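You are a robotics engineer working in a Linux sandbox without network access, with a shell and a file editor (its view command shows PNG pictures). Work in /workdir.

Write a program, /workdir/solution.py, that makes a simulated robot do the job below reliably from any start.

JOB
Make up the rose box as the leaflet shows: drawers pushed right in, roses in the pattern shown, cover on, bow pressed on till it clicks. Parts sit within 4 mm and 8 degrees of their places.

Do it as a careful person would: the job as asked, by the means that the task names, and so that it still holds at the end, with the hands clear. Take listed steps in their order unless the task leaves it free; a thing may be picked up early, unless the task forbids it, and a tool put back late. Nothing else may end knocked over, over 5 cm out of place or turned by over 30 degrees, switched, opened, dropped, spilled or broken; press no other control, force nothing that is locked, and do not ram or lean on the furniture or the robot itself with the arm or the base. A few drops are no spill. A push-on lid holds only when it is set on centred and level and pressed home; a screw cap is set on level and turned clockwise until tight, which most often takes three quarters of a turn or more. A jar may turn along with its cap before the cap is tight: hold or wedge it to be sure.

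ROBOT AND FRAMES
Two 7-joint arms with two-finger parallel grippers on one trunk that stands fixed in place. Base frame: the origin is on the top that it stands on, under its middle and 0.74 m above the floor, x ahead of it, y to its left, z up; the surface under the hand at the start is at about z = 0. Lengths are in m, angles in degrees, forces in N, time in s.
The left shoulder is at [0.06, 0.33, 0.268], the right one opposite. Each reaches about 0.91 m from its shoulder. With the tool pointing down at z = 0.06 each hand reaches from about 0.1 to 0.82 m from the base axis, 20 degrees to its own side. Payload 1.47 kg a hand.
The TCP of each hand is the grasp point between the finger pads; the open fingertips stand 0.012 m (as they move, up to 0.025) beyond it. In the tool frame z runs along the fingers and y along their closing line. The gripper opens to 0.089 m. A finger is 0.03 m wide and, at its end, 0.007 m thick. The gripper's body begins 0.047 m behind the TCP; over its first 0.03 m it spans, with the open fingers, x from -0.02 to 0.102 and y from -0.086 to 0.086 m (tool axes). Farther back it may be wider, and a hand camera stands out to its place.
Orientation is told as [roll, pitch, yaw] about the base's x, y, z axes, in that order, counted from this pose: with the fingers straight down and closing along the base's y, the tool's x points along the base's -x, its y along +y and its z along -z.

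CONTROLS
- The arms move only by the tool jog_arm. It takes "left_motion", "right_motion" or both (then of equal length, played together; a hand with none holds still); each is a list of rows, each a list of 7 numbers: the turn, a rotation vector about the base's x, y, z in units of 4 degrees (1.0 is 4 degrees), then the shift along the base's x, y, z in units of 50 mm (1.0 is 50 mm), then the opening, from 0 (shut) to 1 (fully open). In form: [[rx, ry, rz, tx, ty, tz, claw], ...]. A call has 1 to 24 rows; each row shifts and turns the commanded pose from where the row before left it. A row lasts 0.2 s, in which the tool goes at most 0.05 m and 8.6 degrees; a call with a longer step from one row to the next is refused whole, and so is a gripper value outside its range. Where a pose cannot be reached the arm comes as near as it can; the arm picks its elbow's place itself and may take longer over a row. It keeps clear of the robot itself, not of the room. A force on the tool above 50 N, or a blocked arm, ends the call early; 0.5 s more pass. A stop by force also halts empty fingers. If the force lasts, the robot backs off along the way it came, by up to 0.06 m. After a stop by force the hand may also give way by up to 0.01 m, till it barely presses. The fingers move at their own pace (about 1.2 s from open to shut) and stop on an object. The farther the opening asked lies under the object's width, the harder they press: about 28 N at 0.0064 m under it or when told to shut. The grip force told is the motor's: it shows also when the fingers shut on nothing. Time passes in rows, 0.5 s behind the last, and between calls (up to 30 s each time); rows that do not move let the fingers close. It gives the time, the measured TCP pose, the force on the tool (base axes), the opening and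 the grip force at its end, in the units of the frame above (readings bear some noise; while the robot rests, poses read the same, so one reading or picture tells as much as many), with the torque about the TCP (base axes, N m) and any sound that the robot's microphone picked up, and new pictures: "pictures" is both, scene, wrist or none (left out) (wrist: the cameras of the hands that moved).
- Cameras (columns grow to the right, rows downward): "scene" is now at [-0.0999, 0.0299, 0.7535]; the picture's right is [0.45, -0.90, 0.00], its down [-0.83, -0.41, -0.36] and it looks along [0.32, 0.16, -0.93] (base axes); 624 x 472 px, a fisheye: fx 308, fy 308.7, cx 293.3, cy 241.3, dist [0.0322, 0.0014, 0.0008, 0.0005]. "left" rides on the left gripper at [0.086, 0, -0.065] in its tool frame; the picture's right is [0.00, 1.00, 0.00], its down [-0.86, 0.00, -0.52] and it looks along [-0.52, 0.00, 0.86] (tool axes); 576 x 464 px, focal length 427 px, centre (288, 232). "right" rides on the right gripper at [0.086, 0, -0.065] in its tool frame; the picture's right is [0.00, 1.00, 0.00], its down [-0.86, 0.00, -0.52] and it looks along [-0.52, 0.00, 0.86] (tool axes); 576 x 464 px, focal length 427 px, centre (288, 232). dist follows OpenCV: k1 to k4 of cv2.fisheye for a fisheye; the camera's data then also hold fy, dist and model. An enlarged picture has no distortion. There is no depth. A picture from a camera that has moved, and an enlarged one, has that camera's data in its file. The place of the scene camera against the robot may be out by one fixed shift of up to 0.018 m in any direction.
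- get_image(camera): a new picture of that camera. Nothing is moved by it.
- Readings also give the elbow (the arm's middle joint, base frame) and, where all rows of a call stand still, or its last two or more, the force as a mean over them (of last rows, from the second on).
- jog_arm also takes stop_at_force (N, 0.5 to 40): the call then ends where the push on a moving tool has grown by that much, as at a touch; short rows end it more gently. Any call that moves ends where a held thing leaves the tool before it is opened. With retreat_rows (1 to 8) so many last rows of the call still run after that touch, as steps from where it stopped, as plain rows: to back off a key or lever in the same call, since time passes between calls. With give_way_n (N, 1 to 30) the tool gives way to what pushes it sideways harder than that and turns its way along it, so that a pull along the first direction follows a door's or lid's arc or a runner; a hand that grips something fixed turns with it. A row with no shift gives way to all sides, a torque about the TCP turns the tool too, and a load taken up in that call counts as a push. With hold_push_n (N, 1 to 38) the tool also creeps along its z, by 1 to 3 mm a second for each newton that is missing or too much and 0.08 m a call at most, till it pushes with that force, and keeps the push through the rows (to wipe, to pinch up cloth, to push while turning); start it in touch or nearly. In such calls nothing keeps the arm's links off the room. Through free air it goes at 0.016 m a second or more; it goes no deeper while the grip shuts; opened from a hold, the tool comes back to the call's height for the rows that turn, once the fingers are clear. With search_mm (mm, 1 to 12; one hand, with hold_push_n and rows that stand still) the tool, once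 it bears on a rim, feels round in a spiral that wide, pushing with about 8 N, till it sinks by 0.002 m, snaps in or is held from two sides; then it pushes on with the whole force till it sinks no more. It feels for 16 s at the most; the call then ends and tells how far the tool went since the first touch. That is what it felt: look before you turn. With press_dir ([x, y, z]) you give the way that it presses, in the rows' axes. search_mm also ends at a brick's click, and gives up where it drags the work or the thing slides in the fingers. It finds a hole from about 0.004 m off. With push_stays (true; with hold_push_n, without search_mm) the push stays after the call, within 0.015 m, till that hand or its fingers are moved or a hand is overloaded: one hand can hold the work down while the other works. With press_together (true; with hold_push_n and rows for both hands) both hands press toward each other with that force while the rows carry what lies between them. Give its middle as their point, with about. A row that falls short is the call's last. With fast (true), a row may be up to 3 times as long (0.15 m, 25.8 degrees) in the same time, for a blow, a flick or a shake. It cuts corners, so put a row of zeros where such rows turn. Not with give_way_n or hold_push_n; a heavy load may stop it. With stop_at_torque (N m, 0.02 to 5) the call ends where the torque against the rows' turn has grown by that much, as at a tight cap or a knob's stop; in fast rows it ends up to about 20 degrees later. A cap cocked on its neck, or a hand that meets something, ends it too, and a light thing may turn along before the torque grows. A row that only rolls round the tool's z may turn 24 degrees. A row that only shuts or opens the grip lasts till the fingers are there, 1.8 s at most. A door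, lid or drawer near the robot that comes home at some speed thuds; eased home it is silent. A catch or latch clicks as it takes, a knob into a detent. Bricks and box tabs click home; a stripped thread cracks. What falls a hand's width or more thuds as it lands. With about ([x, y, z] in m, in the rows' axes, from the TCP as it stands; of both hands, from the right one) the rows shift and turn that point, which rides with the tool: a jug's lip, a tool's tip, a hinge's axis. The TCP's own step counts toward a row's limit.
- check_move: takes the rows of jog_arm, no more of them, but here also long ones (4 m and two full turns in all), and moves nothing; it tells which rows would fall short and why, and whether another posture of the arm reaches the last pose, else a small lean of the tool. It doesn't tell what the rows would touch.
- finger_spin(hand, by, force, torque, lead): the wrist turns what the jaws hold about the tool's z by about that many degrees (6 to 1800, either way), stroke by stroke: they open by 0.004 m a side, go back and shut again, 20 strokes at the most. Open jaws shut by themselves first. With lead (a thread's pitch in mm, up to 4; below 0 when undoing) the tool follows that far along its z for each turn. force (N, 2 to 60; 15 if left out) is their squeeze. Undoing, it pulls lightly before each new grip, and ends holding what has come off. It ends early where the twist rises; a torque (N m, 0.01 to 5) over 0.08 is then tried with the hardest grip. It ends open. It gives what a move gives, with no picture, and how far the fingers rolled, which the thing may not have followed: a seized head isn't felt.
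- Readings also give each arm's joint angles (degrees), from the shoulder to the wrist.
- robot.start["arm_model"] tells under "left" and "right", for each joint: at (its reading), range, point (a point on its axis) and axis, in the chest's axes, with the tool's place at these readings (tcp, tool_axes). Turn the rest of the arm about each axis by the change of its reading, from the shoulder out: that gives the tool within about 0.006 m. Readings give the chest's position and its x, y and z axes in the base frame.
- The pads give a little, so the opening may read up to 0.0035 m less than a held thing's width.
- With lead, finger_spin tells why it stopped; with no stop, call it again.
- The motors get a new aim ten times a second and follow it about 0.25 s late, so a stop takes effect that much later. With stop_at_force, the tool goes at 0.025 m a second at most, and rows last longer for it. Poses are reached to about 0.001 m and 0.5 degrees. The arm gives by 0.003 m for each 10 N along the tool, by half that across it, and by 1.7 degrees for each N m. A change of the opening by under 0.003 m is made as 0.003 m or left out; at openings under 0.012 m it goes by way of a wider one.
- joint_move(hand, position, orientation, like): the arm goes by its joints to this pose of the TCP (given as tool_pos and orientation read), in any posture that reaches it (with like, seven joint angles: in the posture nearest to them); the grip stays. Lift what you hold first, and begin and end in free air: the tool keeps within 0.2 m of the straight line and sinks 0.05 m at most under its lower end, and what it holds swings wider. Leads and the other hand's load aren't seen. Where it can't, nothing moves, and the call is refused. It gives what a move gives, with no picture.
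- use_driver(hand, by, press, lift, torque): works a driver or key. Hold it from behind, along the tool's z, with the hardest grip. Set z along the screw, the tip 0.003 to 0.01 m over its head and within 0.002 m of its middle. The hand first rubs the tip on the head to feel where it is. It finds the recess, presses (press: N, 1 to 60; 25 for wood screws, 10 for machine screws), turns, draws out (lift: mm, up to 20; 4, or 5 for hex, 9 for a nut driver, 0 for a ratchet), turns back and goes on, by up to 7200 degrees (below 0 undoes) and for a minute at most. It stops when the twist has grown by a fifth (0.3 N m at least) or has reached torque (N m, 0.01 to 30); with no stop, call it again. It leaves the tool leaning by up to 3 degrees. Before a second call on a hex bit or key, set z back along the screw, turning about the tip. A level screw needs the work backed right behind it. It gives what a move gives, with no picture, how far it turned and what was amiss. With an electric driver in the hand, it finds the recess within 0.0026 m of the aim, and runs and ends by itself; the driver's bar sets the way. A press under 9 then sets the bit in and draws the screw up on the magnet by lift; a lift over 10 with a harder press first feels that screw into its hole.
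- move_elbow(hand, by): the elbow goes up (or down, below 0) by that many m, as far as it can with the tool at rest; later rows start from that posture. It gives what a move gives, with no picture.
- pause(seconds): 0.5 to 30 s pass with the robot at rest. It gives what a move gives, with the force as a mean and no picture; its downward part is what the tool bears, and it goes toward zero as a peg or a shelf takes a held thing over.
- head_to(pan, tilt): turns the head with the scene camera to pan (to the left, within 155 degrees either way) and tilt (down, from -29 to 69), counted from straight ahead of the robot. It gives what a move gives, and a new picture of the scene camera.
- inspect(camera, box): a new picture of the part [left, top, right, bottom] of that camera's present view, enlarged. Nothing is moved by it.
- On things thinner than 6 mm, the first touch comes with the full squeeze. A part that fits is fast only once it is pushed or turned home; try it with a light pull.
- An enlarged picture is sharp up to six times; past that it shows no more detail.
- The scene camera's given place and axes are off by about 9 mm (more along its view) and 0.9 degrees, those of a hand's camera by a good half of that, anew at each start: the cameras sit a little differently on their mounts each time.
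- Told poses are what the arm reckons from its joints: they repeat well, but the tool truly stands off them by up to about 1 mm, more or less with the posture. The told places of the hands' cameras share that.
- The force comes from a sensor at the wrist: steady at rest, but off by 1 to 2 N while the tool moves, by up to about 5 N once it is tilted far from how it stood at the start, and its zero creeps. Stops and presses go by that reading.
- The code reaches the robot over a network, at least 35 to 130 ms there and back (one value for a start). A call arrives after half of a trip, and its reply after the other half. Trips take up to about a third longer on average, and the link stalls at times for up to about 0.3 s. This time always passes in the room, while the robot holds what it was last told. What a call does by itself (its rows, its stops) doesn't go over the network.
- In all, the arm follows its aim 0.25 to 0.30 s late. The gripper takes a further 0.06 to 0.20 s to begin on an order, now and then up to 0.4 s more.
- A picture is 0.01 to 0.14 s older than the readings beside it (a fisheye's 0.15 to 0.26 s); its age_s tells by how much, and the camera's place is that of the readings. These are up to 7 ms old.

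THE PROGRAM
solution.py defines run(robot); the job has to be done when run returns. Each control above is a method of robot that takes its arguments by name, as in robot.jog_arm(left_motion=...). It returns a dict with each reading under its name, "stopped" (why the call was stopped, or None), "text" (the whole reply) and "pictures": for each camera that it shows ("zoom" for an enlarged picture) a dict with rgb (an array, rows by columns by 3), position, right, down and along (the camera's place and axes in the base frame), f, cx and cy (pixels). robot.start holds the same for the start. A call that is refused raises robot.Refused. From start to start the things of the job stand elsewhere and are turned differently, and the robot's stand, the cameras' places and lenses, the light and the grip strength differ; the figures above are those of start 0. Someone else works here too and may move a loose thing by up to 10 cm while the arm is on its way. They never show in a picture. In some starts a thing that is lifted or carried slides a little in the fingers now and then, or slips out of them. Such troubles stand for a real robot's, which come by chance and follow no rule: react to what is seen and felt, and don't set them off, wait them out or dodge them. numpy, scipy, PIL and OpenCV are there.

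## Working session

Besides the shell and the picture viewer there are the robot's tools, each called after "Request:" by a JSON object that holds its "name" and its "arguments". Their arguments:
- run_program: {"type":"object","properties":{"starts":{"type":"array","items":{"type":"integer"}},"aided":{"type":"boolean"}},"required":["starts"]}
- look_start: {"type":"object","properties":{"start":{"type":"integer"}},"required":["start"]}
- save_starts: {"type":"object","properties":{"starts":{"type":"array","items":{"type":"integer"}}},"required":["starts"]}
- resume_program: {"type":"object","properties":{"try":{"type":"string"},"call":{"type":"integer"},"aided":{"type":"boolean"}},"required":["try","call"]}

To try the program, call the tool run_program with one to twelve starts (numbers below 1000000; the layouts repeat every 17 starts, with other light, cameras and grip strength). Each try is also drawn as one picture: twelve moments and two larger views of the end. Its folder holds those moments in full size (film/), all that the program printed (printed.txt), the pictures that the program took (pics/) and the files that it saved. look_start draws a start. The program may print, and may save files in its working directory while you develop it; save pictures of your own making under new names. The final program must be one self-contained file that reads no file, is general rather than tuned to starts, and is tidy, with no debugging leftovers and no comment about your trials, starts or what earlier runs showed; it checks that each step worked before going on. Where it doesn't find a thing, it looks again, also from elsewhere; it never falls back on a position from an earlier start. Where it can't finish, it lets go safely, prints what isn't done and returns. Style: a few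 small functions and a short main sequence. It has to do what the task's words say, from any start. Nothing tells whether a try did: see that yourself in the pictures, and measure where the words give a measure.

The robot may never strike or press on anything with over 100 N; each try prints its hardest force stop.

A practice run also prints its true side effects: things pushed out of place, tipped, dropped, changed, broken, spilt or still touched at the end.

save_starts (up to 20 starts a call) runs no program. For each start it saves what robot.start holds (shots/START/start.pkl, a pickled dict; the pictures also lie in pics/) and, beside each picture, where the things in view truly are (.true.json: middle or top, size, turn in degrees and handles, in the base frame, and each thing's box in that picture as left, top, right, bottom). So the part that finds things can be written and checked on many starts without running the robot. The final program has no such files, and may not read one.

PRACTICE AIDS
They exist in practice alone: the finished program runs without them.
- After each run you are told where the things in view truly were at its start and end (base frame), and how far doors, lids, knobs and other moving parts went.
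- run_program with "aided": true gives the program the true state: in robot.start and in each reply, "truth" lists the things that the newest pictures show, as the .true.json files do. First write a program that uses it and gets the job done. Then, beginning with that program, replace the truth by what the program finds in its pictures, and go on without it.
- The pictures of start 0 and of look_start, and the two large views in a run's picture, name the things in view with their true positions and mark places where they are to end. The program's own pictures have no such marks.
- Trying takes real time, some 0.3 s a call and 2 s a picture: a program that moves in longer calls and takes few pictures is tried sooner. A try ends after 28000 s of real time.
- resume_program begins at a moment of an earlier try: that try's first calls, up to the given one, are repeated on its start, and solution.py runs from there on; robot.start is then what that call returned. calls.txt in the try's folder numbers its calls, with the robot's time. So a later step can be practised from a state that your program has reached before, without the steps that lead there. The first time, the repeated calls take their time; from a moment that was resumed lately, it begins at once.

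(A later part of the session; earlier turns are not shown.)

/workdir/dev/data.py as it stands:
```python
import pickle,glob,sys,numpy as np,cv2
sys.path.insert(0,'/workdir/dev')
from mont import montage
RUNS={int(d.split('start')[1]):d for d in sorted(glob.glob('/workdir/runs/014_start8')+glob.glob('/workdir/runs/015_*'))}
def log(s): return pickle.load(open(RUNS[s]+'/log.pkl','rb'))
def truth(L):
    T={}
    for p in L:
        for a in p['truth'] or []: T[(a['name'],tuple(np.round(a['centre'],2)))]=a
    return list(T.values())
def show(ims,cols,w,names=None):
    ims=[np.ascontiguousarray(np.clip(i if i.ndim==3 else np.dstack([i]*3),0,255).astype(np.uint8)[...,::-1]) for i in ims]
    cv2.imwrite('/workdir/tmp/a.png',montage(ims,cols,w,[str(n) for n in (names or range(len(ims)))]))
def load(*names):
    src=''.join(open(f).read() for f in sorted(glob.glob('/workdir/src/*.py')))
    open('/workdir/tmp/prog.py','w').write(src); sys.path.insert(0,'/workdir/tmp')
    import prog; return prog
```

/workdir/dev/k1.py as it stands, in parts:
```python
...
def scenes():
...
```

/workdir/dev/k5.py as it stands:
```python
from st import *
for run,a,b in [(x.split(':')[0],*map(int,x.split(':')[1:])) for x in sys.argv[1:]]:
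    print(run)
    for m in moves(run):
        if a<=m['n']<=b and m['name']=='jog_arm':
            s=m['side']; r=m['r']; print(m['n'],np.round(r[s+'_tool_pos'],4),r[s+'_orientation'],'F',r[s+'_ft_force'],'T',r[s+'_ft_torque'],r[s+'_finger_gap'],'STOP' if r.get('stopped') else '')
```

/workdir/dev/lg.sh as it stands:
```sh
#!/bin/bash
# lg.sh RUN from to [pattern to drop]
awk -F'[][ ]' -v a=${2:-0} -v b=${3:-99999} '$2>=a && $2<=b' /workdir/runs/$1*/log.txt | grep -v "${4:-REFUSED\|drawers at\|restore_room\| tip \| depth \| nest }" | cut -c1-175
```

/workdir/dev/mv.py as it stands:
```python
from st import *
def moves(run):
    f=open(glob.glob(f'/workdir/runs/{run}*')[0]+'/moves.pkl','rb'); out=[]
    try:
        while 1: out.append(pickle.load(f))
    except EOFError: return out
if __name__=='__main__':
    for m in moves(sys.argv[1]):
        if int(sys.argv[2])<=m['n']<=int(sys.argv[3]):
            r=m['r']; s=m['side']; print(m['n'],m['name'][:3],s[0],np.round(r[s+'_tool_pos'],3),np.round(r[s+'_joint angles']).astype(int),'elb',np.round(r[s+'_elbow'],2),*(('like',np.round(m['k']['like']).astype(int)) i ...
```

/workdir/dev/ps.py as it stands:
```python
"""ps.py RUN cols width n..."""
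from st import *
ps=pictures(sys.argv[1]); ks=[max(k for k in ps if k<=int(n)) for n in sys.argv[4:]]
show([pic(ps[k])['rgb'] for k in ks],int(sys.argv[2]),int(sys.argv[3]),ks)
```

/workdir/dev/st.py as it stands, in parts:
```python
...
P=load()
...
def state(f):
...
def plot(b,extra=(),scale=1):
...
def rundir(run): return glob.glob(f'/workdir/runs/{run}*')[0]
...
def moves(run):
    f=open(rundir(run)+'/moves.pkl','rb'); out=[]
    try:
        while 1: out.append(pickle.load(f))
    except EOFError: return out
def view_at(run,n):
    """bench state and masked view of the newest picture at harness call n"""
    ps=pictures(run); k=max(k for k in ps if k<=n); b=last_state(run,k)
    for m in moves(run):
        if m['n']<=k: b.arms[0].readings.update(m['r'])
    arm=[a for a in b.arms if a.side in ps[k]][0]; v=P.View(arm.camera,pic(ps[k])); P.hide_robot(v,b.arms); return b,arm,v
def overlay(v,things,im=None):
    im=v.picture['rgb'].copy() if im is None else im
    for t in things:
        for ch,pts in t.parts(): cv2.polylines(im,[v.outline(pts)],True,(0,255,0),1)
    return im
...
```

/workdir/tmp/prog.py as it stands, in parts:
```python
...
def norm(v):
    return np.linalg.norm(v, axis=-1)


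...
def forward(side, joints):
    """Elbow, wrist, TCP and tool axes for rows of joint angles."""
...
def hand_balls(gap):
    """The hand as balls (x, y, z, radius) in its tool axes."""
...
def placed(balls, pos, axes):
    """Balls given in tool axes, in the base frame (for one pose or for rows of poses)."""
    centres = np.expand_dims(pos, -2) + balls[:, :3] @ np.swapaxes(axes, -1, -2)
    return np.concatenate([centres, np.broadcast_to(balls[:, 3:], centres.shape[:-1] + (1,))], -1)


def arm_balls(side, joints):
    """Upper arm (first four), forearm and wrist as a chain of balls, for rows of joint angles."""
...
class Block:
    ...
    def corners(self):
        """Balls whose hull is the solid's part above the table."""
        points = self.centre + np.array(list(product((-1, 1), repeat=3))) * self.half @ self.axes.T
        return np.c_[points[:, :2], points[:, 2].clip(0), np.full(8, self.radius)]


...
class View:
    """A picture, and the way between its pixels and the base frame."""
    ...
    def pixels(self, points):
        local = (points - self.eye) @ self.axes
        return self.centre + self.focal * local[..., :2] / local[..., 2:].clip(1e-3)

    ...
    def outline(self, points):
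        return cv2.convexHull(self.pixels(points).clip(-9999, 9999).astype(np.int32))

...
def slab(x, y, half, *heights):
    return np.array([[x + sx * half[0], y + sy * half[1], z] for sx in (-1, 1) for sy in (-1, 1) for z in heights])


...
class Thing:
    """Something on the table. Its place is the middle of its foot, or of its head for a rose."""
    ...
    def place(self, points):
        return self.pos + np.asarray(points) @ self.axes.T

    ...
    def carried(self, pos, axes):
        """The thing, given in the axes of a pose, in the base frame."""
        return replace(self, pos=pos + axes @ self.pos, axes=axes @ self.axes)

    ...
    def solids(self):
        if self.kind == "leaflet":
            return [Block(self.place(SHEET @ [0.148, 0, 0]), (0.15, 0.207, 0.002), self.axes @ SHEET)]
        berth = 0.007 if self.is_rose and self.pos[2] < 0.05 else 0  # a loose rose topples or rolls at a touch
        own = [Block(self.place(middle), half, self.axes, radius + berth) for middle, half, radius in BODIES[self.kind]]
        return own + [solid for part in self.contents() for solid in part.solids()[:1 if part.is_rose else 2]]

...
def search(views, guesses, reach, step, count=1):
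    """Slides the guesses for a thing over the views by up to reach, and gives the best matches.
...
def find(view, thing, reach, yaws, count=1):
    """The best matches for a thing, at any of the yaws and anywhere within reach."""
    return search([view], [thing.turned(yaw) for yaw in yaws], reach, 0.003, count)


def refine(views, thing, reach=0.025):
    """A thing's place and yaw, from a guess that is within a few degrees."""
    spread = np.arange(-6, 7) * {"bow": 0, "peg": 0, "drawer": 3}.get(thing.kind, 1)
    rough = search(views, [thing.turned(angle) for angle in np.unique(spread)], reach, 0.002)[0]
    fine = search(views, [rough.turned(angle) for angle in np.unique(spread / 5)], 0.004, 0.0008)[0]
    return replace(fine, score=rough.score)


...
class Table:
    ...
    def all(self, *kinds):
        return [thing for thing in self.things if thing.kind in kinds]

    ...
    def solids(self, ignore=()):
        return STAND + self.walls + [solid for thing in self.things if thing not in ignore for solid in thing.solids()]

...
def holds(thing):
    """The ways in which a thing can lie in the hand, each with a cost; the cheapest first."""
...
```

```bash
cd /workdir/dev && cat > k6.py <<'E'
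from st import *
ims=[]
for run,n,g in(('030_start7',85,80),('030_start7',118,114),('030_start8',134,130),('028_start0',None,None),('030_start4',None,None),('029_start9',None,None)):
    log=open(rundir(run)+'/log.txt').read()
    if n is None: n=int(re.findall(r'\[(\d+) \d+s\] check_box',log)[1 if run=='029_start9' else 0])
    b,arm,v=view_at(run,n)
    best=None
    for c,h in P.holds(P.Thing('drawer',P.MIDDLE))[:2]:
        th=h.carried(arm.pos,arm.axes); s=P.search([P.View(arm.camera,v.picture)],[th],0.003,0.001)[0]
        if best is None or s.score>best[0]: best=(s.score,th)
    im=overlay(v,[best[1]]); th=best[1]
    cv2.polylines(im,[v.outline(th.place(P.slab(0,0,P.DRAWER_HALF,0)))],True,(255,0,0),1)
    ims.append(im[130:,100:480])
show(ims,3,400)
E
python3 k6.py
```

```text
(no output)
```

View /workdir/tmp/a.png

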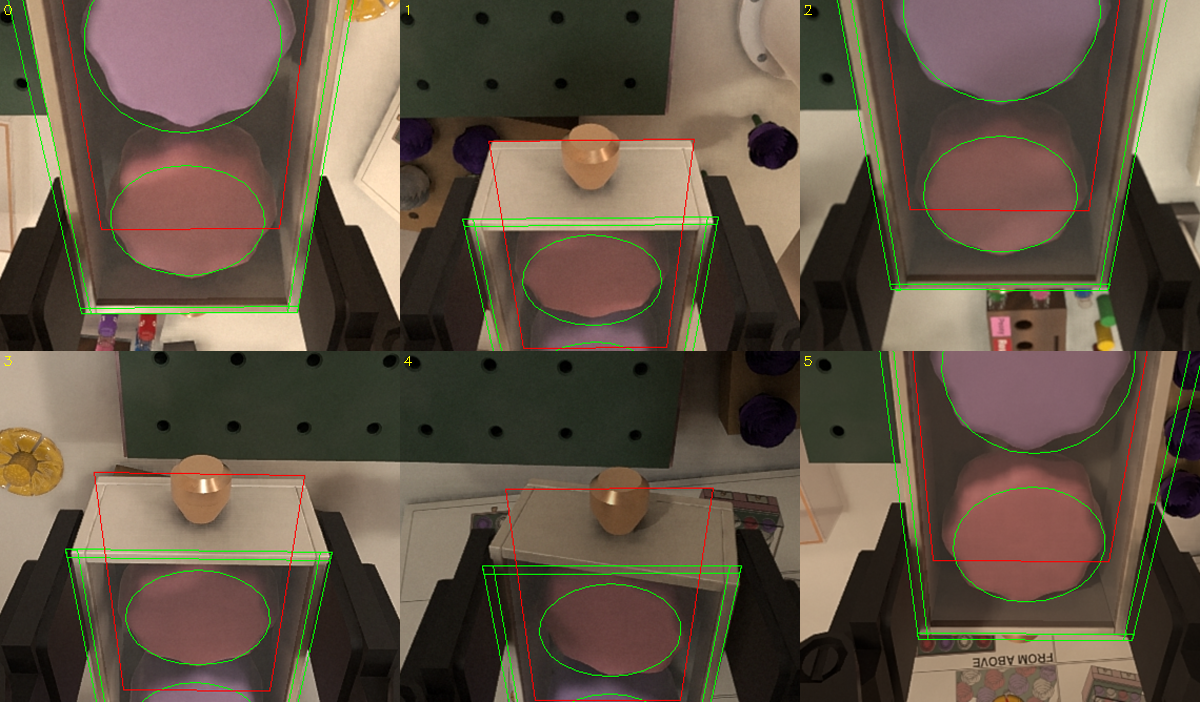

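```bash
cd /workdir && dev/lg.sh 030_start6 160 700 "REFUSED\|drawers at\|restore_room\| tip \| depth \| nest \|planted\|== fetch" | cut -c1-150; cd dev; python3 - <<'E'
from st import *
fs=sorted(glob.glob('/workdir/runs/030_start6/state_*surveyed.pkl'),key=lambda f:int(f.split('state_')[1].split('_')[0]))
show([plot(state(f)) for f in fs[:3]],3,420,[f.split('/')[-1] for f in fs[:3]])
E
```

```text
[181 317s] surveyed walls [0.71, 0.48] missing {} real 248s
[181 317s] == make_room real 248 cpu 39
[181 317s] room 0.9 [0. 0. 0.] [] right 1
[181 317s] plan drawer(0.542,-0.243,0.000 y144 s0.62)<-1.1,0.2 0.2> right 13 3.0 180
[188 338s] hover drawer(0.543,-0.244,0.000 y144 s0.69)<-0.1,-0.8 0.2> [-0.0004 -0.0006  0.    ] 0.53
[195 349s] check_box 0.0009 0.31
[205 367s] drawer out 0.0426 -0.0011
[216 390s] drawer out 0.0001 -0.0026
[239 424s] plan red(0.306,0.386,0.019 y-92 t80 s0.67)<-1.9,1.0 t80> left 0 3.3 150
[244 435s] hover red(0.305,0.386,0.019 y-92 t80 s0.69)<-2.2,0.1 t80> [-0.     -0.0007  0.    ] 0.81
[257 455s] plan red(0.481,0.312,0.046 y0 s0.91)<-1.2,0.7 t0> left 3 1.3 180
[262 463s] hover red(0.479,0.311,0.046 y0 s0.88)<-2.6,-0.3 t0> [-0.0005 -0.0006  0.    ] 0.8
[275 483s] plan purple(0.264,0.096,0.053 y0 s0.88)<-1.4,-0.8 t0> left 2 1.0 180
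[280 488s] hover purple(0.263,0.097,0.053 y0 s0.93)<-2.4,0.3 t0> [ 0.0001 -0.0004  0.    ] 0.83
[293 507s] plan white(0.259,0.155,0.053 y0 s0.78)<-2.9,-0.4 t0> left 1 1.8 180
[298 513s] hover white(0.260,0.155,0.053 y0 s0.82)<-1.7,0.3 t0> [-0.001 -0.001  0.   ] 0.62
[311 532s] plan purple(0.322,0.099,0.053 y0 s0.99)<-0.2,-0.5 t0> left 5 0.9 180
[316 538s] hover purple(0.320,0.100,0.053 y0 s0.94)<-2.1,-0.2 t0> [-0.0004 -0.0005  0.    ] 0.83
[329 560s] plan white(0.318,0.157,0.053 y0 s0.77)<-1.9,-0.7 t0> left 4 1.3 180
[334 567s] hover white(0.320,0.158,0.053 y0 s0.88)<-0.1,-0.1 t0> [0.0003 0.0003 0.    ] 0.65
[347 585s] plan white(0.375,0.161,0.053 y0 s0.81)<-2.9,0.3 t0> left 7 0.8 180
[352 591s] hover white(0.377,0.161,0.053 y0 s0.89)<-0.5,0.1 t0> [0.0003 0.0003 0.    ] 0.69
[365 610s] set aside red(0.535,0.237,0.019 y180 t156 s0.69)<-0.2,0.6 t160> right [ 0.41 -0.05  0.02] 7.6 5.3
[371 623s] hover red(0.534,0.234,0.019 y154 t156 s0.62)<-0.4,0.2 t160> [-0.     -0.0003  0.    ] 0.67
[375 630s] TROUBLE the fingers met something above a red rose | take:1451 < set_aside:1511 < <genexpr>:1953 < fetch:1953
[427 724s] surveyed walls [0.71, 0.48] missing {'red': 1} real 572s
[427 724s] nudge red(0.116,0.227,0.046 y0 s0.98)<-1.4,1.3 t0> [0.035 0.02  0.   ] 6
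[432 769s] TROUBLE a red rose had to be pushed to where it can be taken | nudge:1562 < fetch:1954 < complete:1970
[477 843s] surveyed walls [0.71, 0.48] missing {} real 691s
[477 843s] set aside red(0.199,0.294,0.019 y154 t180 s0.73)<-1.1,0.5 t180> left [0.17 0.21 0.02] 10.1 7.2
[478 843s] TROUBLE there is no way to a red rose | hover:1428 < take:1444 < set_aside:1511 < <genexpr>:1953
[523 927s] surveyed walls [0.71, 0.48] missing {'red': 1} real 766s
[523 927s] set aside red(0.535,0.234,0.019 y128 t180 s0.82)<-1.0,-0.1 t180> left [ 0.41 -0.05  0.02] 5.9 5.3
[528 944s] hover red(0.533,0.231,0.019 y154 t180 s0.88)<-3.0,-2.8 t180> [0.0002 0.0005 0.    ] 0.76
[531 948s] TROUBLE the fingers met something above a red rose | take:1451 < set_aside:1511 < <genexpr>:1953 < fetch:1953
[577 1025s] surveyed walls [0.71, 0.48] missing {'red': 1} real 845s
[577 1025s] set aside red(0.535,0.234,0.019 y128 t180 s0.82)<-0.6,-0.2 t180> right [ 0.41 -0.05  0.02] 6.5 5.4
[582 1040s] hover red(0.535,0.232,0.019 y102 t180 s0.90)<-1.0,-1.6 t180> [-0.0002  0.0004  0.    ] 0.77
[585 1044s] TROUBLE the fingers met something above a red rose | take:1451 < set_aside:1511 < <genexpr>:1953 < fetch:1953
[590 1056s] END real 866s cpu 172s
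```

View /workdir/tmp/a.png

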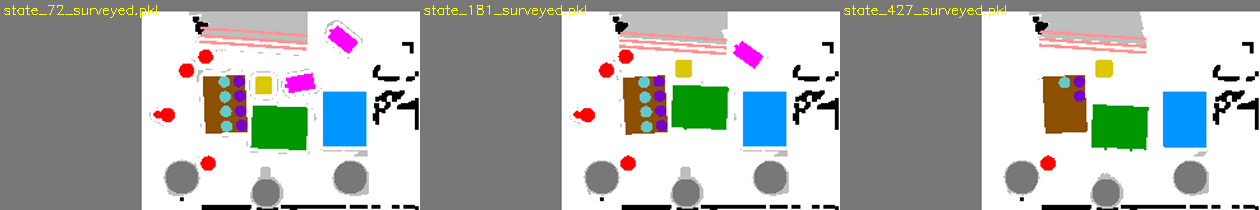

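```bash
cd /workdir/dev && python3 k5.py 030_start6:369:376 030_start6:527:532 030_start6:581:586 030_start6:429:433; python3 ps.py 030_start6 3 420 369 371 526 528 580 582
```

```text
030_start6
370 [0.5348 0.2163 0.0706] [35.9, 47.4, -45.8] F [-0.3, -0.6, 0.2] T [-0.08, 0.01, -0.02] 0.0889 
372 [0.5343 0.2174 0.0702] [35.9, 47.4, -45.8] F [-0.4, -0.7, 0.0] T [-0.04, 0.01, -0.04] 0.0476 
373 [0.5342 0.2171 0.0481] [35.9, 47.4, -45.7] F [-0.3, -0.5, 0.3] T [-0.11, 0.02, -0.02] 0.0476 STOP
374 [0.5337 0.2173 0.0355] [35.8, 47.5, -45.8] F [-0.9, -0.4, 1.1] T [-0.06, 0.06, 0.0] 0.0476 STOP
375 [0.5337 0.2169 0.0355] [35.8, 47.5, -45.8] F [-1.1, -0.1, 1.2] T [-0.15, 0.05, -0.02] 0.0476 STOP
376 [0.5348 0.2164 0.2004] [35.9, 47.4, -45.8] F [-0.2, -0.4, 0.2] T [-0.11, 0.02, -0.01] 0.0476 
030_start6
527 [0.5306 0.2137 0.0691] [0.5, 60.0, -96.8] F [-1.6, -1.3, 2.2] T [-0.15, -0.18, -0.16] 0.0889 
529 [0.531  0.2133 0.0685] [0.1, 60.1, -96.7] F [-0.5, -0.6, 0.6] T [-0.05, -0.04, -0.04] 0.0472 
530 [0.5311 0.2128 0.0572] [0.3, 60.0, -97.1] F [-1.2, -1.0, 1.3] T [-0.04, -0.1, -0.04] 0.0472 STOP
531 [0.531  0.2132 0.0567] [0.4, 60.0, -96.9] F [-1.5, -0.8, 1.9] T [-0.07, -0.14, -0.05] 0.0472 STOP
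532 [0.5308 0.2137 0.2012] [0.1, 60.1, -97.1] F [-0.4, -1.0, 0.2] T [0.04, -0.04, 0.0] 0.0472 
030_start6
581 [0.5315 0.2156 0.0682] [0.3, 59.9, -96.9] F [-2.6, -1.2, 1.0] T [-0.15, -0.09, -0.21] 0.0889 
583 [0.532  0.2158 0.068 ] [0.6, 59.8, -96.3] F [-0.1, 0.1, -0.3] T [-0.08, 0.03, -0.01] 0.0464 
584 [0.5319 0.2162 0.0557] [0.2, 59.9, -97.1] F [-0.6, -0.3, 0.3] T [-0.11, 0.0, -0.03] 0.0464 STOP
585 [0.5323 0.216  0.0559] [0.5, 59.9, -96.9] F [-1.5, -0.6, 0.6] T [-0.09, -0.08, -0.13] 0.0464 STOP
586 [0.5326 0.2155 0.1995] [0.0, 60.0, -97.2] F [-0.1, 0.4, -0.5] T [-0.07, 0.03, 0.0] 0.0464 
030_start6
430 [0.0856 0.1974 0.131 ] [0.0, -30.2, 119.8] F [0.0, -0.2, 0.1] T [0.0, -0.01, 0.02] 0.0 
431 [0.0848 0.1977 0.0312] [0.2, -29.9, 120.2] F [-0.1, 0.2, 0.3] T [-0.06, -0.03, 0.03] 0.0 
432 [0.1313 0.2231 0.0309] [-0.1, -29.7, 119.9] F [0.2, -0.2, 0.1] T [0.01, 0.02, 0.03] 0.0 
```

View /workdir/tmp/a.png

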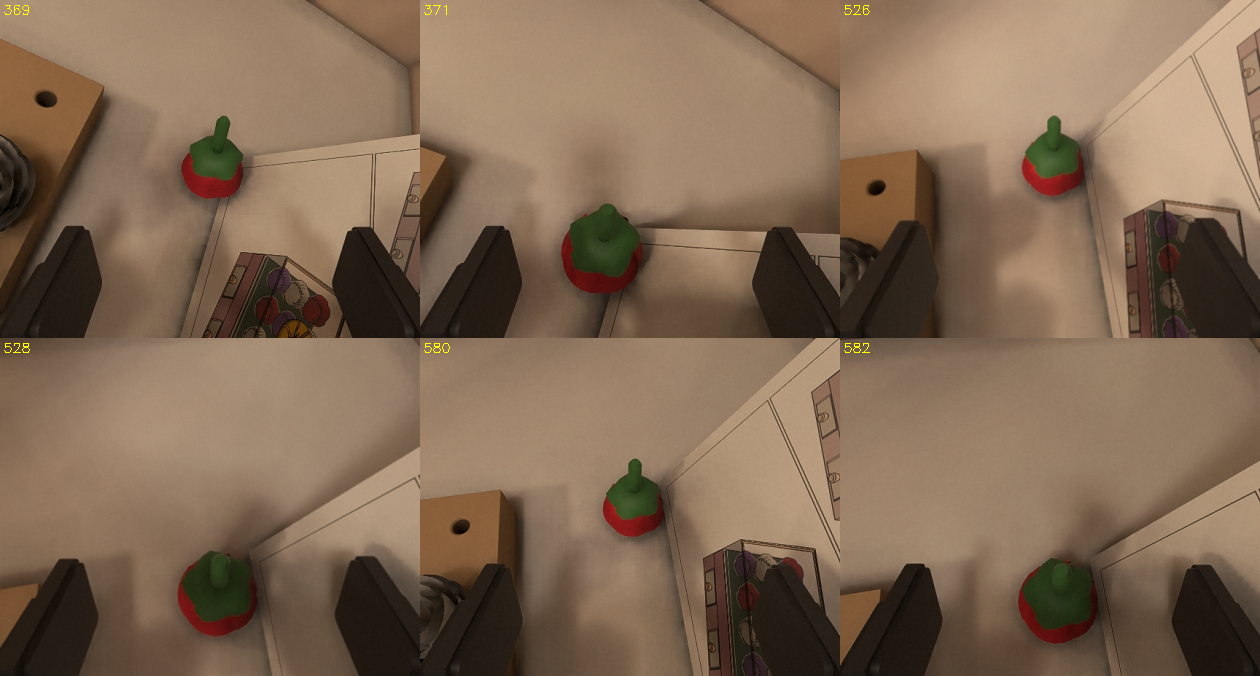

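```bash
cd /workdir/dev && grep -o "leaflet([^)]*)" ../runs/0[23]*/surveys.txt | sed 's/..\/runs\///; s/.surveys.txt:leaflet//' | awk '!s[$1]++' | tail -32 | tr '\n' ' '; cat > k7.py <<'E'
from k1 import *
ims=[]
for run,b,v in scenes():
    if run in('030_start6','030_start7','030_start4','028_start1'):
        l=b.table.all('leaflet')[0]; im=overlay(v,[l]); cv2.polylines(im,[v.outline(l.solids()[0].corners()[:,:3])],True,(255,0,0),1)
        im=np.ascontiguousarray(im[::-1,::-1]); c=im.shape[1]-int(v.pixels(l.pos)[0]); ims.append(im[:260,max(c-280,0):c+200])
show(ims,2,620)
E
python3 k7.py
```

```text
029_start6(0.555,0.055,0.000 y-4 s0.39) 029_start9(0.564,-0.020,0.000 y-4 s0.33) 029_start9(0.557,-0.021,0.000 y-4 s0.32) 029_start9(0.547,-0.015,0.000 y-8 s0.34) 029_start9(0.552,-0.014,0.000 y-8 s0.34) 029_start9(0.559,-0.021,0.000 y-4 s0.34) 029_start9(0.560,-0.016,0.000 y-4 s0.33) 029_start9(0.564,-0.015,0.000 y-4 s0.32) 029_start9(0.558,-0.015,0.000 y-4 s0.32) 029_start9(0.552,-0.017,0.000 y-4 s0.32) 030_start4(0.548,0.175,0.000 y4 s0.34) 030_start4(0.551,0.177,0.000 y0 s0.40) 030_start4(0.546,0.175,0.000 y4 s0.38) 030_start4(0.545,0.174,0.000 y4 s0.38) 030_start4(0.544,0.174,0.000 y4 s0.38) 030_start6(0.573,0.051,0.000 y-4 s0.31) 030_start6(0.555,0.053,0.000 y-4 s0.38) 030_start6(0.560,0.055,0.000 y-4 s0.38) 030_start6(0.554,0.054,0.000 y-4 s0.38) 030_start6(0.561,0.056,0.000 y-8 s0.37) 030_start6(0.565,0.053,0.000 y-4 s0.35) 030_start7(0.547,0.382,0.000 y8 s0.26) 030_start7(0.546,0.402,0.000 y-4 s0.33) 030_start7(0.549,0.398,0.000 y0 s0.34) 030_start7(0.540,0.402,0.000 y-4 s0.35) 030_start7(0.540,0.400,0.000 y-4 s0.34) 030_start8(0.557,0.343,0.000 y4 s0.27) 030_start8(0.551,0.345,0.000 y4 s0.34) 030_start8(0.549,0.337,0.000 y4 s0.35) 030_start8(0.548,0.340,0.000 y4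 s0.35) 030_start8(0.547,0.341,0.000 y8 s0.34) 030_start8(0.550,0.341,0.000 y4 s0.35) 
```

View /workdir/tmp/a.png

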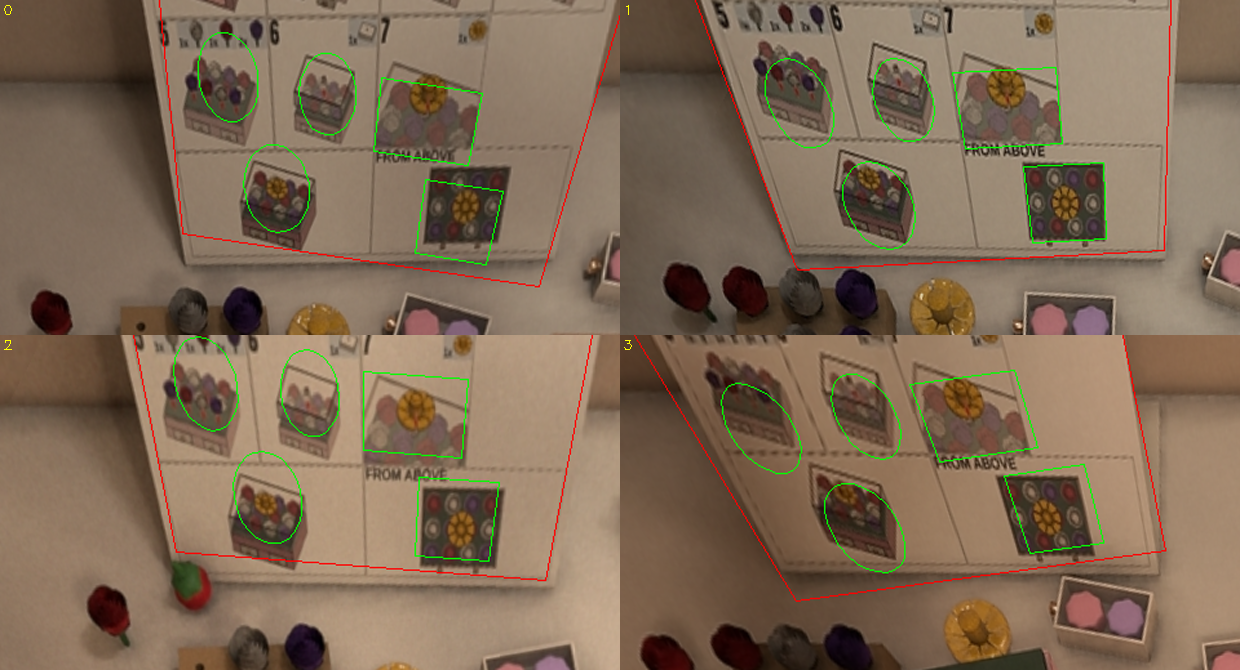

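```bash
cd /workdir/dev && cat > k7.py <<'E'
from k1 import *
import time
ims=[]
for run,b,v in scenes():
    if run[:3]=='027': continue
    t=time.process_time()
    l=P.find(v,P.Thing("leaflet", P.MIDDLE), 0.6, [0])[0]; l1=P.refine([v],l,0.04); l=P.refine([v],l1)
    print(run,l1.pos.round(3),round(l1.yaw,1),l.pos.round(3),round(l.yaw,1),round(l.score,2),round(time.process_time()-t,1))
    if run in('030_start6','030_start7','030_start4','028_start1'):
        im=overlay(v,[l]); cv2.polylines(im,[v.outline(l.solids()[0].corners()[:,:3])],True,(255,0,0),1)
        im=np.ascontiguousarray(im[::-1,::-1]); c=im.shape[1]-int(v.pixels(l.pos)[0]); ims.append(im[:260,max(c-280,0):c+200])
show(ims,2,500)
E
python3 k7.py
```

```text
026_start2 [ 0.556 -0.026  0.   ] 0.6 [ 0.556 -0.026  0.   ] 0.6 0.41 0.3
026_start3 [ 0.556 -0.025  0.   ] 0.8 [ 0.557 -0.025  0.   ] 0.4 0.43 0.3
028_start0 [ 0.555 -0.023  0.   ] 0.2 [ 0.555 -0.023  0.   ] 0.2 0.42 0.3
028_start1 [ 0.552 -0.033  0.   ] 1.8 [ 0.552 -0.033  0.   ] 2.0 0.43 0.3
028_start5 [0.565 0.395 0.   ] 0.8 [0.564 0.395 0.   ] 1.0 0.42 0.4
028_start9 [ 0.556 -0.026  0.   ] 0.4 [ 0.556 -0.026  0.   ] 0.4 0.42 0.3
029_start0 [ 0.554 -0.023  0.   ] 0.4 [ 0.554 -0.023  0.   ] 0.4 0.42 0.3
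029_start4 [0.554 0.177 0.   ] 0.8 [0.555 0.177 0.   ] 0.6 0.44 0.3
029_start6 [0.557 0.044 0.   ] -0.2 [0.557 0.044 0.   ] 0.0 0.43 0.3
029_start9 [ 0.557 -0.026  0.   ] 0.2 [ 0.556 -0.026  0.   ] 0.4 0.43 0.3
030_start4 [0.554 0.177 0.   ] 0.8 [0.554 0.177 0.   ] 0.6 0.44 0.3
030_start6 [0.556 0.044 0.   ] 0.2 [0.557 0.044 0.   ] -0.2 0.44 0.3
030_start7 [0.553 0.394 0.   ] 0.0 [0.553 0.394 0.   ] 0.0 0.43 0.3
030_start8 [0.563 0.354 0.   ] 1.2 [0.564 0.355 0.   ] 1.0 0.44 0.3
```

View /workdir/tmp/a.png

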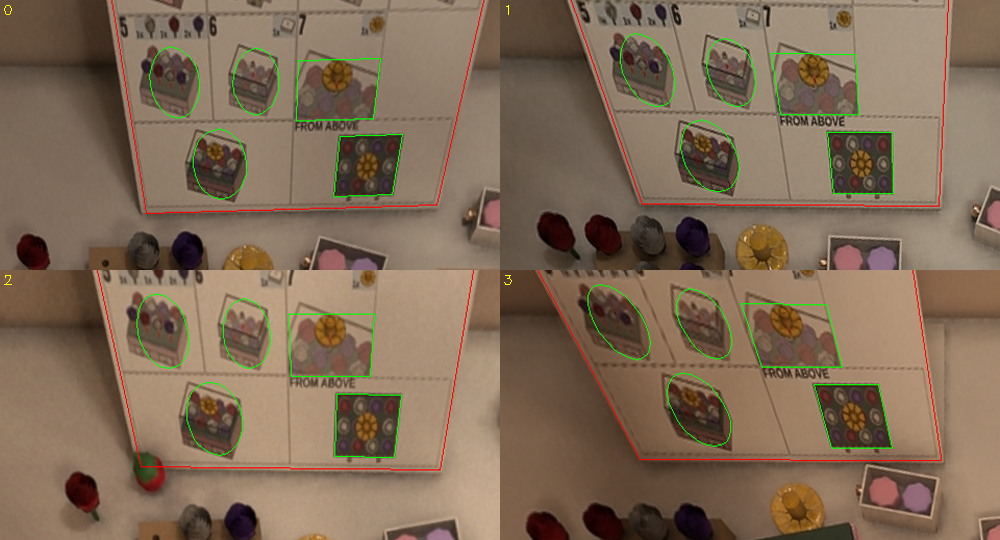

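```bash
cd /workdir/dev && python3 why.py 030_start6:427 0.117,0.226 -v | cut -c1-200; python3 mv.py 030_start6 428 432 | cut -c1-120
```

```text
red [0.116 0.227 0.046] 0 0
r 0 take inf {'stand': 14, 'links0': 10} seat 0.7
r -15 take inf {'stand': 13, 'links0': 11} seat 0.5
r -30 take inf {'stand': 13, 'links0': 11} seat 0.7
r 15 take inf {'links0': 6, 'stand': 18} seat 0.7
r 30 take inf {'links0': 13, 'stand': 11} seat 0.8
l 0 take inf {'stand': 14, 'ik0': 3, 'links0W': 7} seat 0.8
l -15 take inf {'stand': 13, 'ik0': 4, 'links0W': 7} seat 0.7
l -30 take inf {'stand': 13, 'ik0': 4, 'links0W': 7} seat 0.9
l 15 take inf {'links0W': 4, 'stand': 18, 'links0': 2} seat 1.0
l 30 take inf {'links0W': 7, 'stand': 11, 'links0': 3, 'drift': 3} seat 1.1
428 joi r [ 0.35 -0.62  0.41] [ -36  -11   -7   99   -1   92 -134] elb [ 0.05 -0.33  0.57] like [ -38  -11   -6   99   -
429 joi l [0.086 0.198 0.131] [ 30 -45  41 163  24  88 -14] elb [-0.11  0.39  0.5 ] like [ 31 -44  40 163  24  87 -14] 
430 jog l [0.086 0.197 0.131] [ 30 -45  41 163  24  88 -15] elb [-0.11  0.39  0.5 ] [ 0.  -0.2  0.1] 0.0 
431 jog l [0.085 0.198 0.031] [ 23 -22  54 169  28  58 -10] elb [-0.03  0.32  0.55] [-0.1  0.2  0.3] 0.0 
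432 jog l [0.131 0.223 0.031] [ 15 -21  50 170  18  56 -16] elb [-0.02  0.31  0.55] [ 0.2 -0.2  0.1] 0.0 
```

```bash
cd /workdir/dev && cat > k8.py <<'E'
from st import *
import os
rows=[]
for d in sorted(glob.glob('/workdir/runs/02[6-9]*')+glob.glob('/workdir/runs/03*')):
    run=os.path.basename(d); ms=moves(run); ev=[(m['n'],m) for m in ms]
    for m in re.finditer(r'\[(\d+) \d+s\] REFUSED joint_move (\w+) \[([^\]]*)\] \[([^\]]*)\]',open(d+'/log.txt').read()):
        ev.append((int(m.group(1)),dict(ref=True,side=m.group(2),like=np.array(m.group(4).split(),float))))
    last={}
    for n,m in sorted(ev,key=lambda e:e[0]):
        s=m['side']; o='left' if s=='right' else 'right'
        if s in last and (m.get('ref') or m['name']=='joint_move'):
            q=m['like'] if m.get('ref') else np.array(m['r'][s+'_joint angles'])
            hb=P.hand_balls(0.0888); A=np.r_[P.arm_balls(s,q)[0],P.placed(hb,*P.forward(s,q)[2:])[0]]
            O=np.r_[P.arm_balls(o,last[o])[0],P.placed(hb,*P.forward(o,last[o])[2:])[0]]
            G=P.norm(A[:,None,:3]-O[None,:,:3])-A[:,None,3]-O[None,:,3]; i,j=np.unravel_index(G.argmin(),G.shape)
            if G.min()<0.066: rows.append((int(j),round(float(G.min()),3),'REF' if m.get('ref') else 'ok',s[0],int(i),round(last[o][0]),run[:3]+run[9:]))
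        if not m.get('ref'):
            for t in('left','right'): last[t]=np.array(m['r'][t+'_joint angles'])
rows=sorted(set(rows)); print(len(rows))
for j in sorted({r[0] for r in rows}): print(j,*[f'{r[1]}{r[2]}:{r[3]}{r[4]}q{r[5]}' for r in rows if r[0]==j][:34])
E
python3 k8.py
```

```text
161
0 0.025ok:l33q6 0.026REF:l20q17 0.027REF:l20q-53 0.03REF:l20q17 0.031REF:l20q-53 0.033ok:r10q21 0.036ok:l20q-54 0.037REF:l23q1 0.037ok:l20q-54 0.038REF:l23q1 0.038ok:l20q-53 0.042ok:l30q0 0.043REF:l23q1 0.044REF:l23q-54 0.045REF:l33q-26 0.045REF:r20q-44 0.046REF:r20q-44 0.047REF:l23q-54 0.047REF:l30q1 0.047REF:r20q-44 0.048REF:l30q1 0.048REF:r20q-44 0.05ok:l30q-28 0.052REF:l30q1 0.054REF:l33q-26 0.055REF:l33q-26 0.057REF:l33q-26 0.057ok:l20q-54 0.058ok:r20q-12
1 -0.038REF:r23q-28 -0.036REF:r23q-28 -0.036REF:r29q7 -0.036REF:r33q-28 -0.035REF:r23q-28 -0.035REF:r33q-28 -0.033REF:r33q6 -0.029REF:r33q6 -0.028REF:r30q6 -0.028REF:r30q8 -0.026REF:r30q6 -0.026REF:r30q8 -0.025REF:r30q8 -0.024REF:r30q6 -0.024REF:r30q8 -0.023REF:r30q8 -0.022REF:r30q8 -0.021REF:r23q-28 -0.021REF:r25q7 -0.021REF:r30q6 -0.021REF:r30q8 -0.02REF:r24q7 -0.019REF:r23q-28 -0.017REF:r23q-28 -0.017REF:r23q-28 -0.017REF:r33q-28 -0.016REF:r23q-28 -0.015REF:r23q-28 -0.015REF:r23q-28 -0.014REF:r23q-28 -0.014REF:r33q-28 -0.013REF:r33q-28 -0.012REF:r23q-28 -0.011REF:r33q-28
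2 0.024REF:l23q-55 0.025REF:l23q-55 0.027REF:l23q-53 0.029REF:l23q-57 0.029ok:r30q7 0.03REF:l23q-57 0.035REF:l23q-53 0.038ok:l16q-53 0.054REF:l23q-53 0.058REF:l23q-53 0.059ok:l23q-55 0.061ok:l23q-57
3 0.031REF:r33q-28 0.031REF:r33q-27
4 0.046REF:l22q-55 0.047REF:l22q-55 0.047ok:l22q-57 0.048ok:l22q-57 0.058ok:l13q1 0.066ok:l13q-53
20 0.05ok:r13q10
23 0.057ok:r13q-9 0.057ok:r30q-12
33 0.056ok:r13q-17 0.061ok:r13q-12
```

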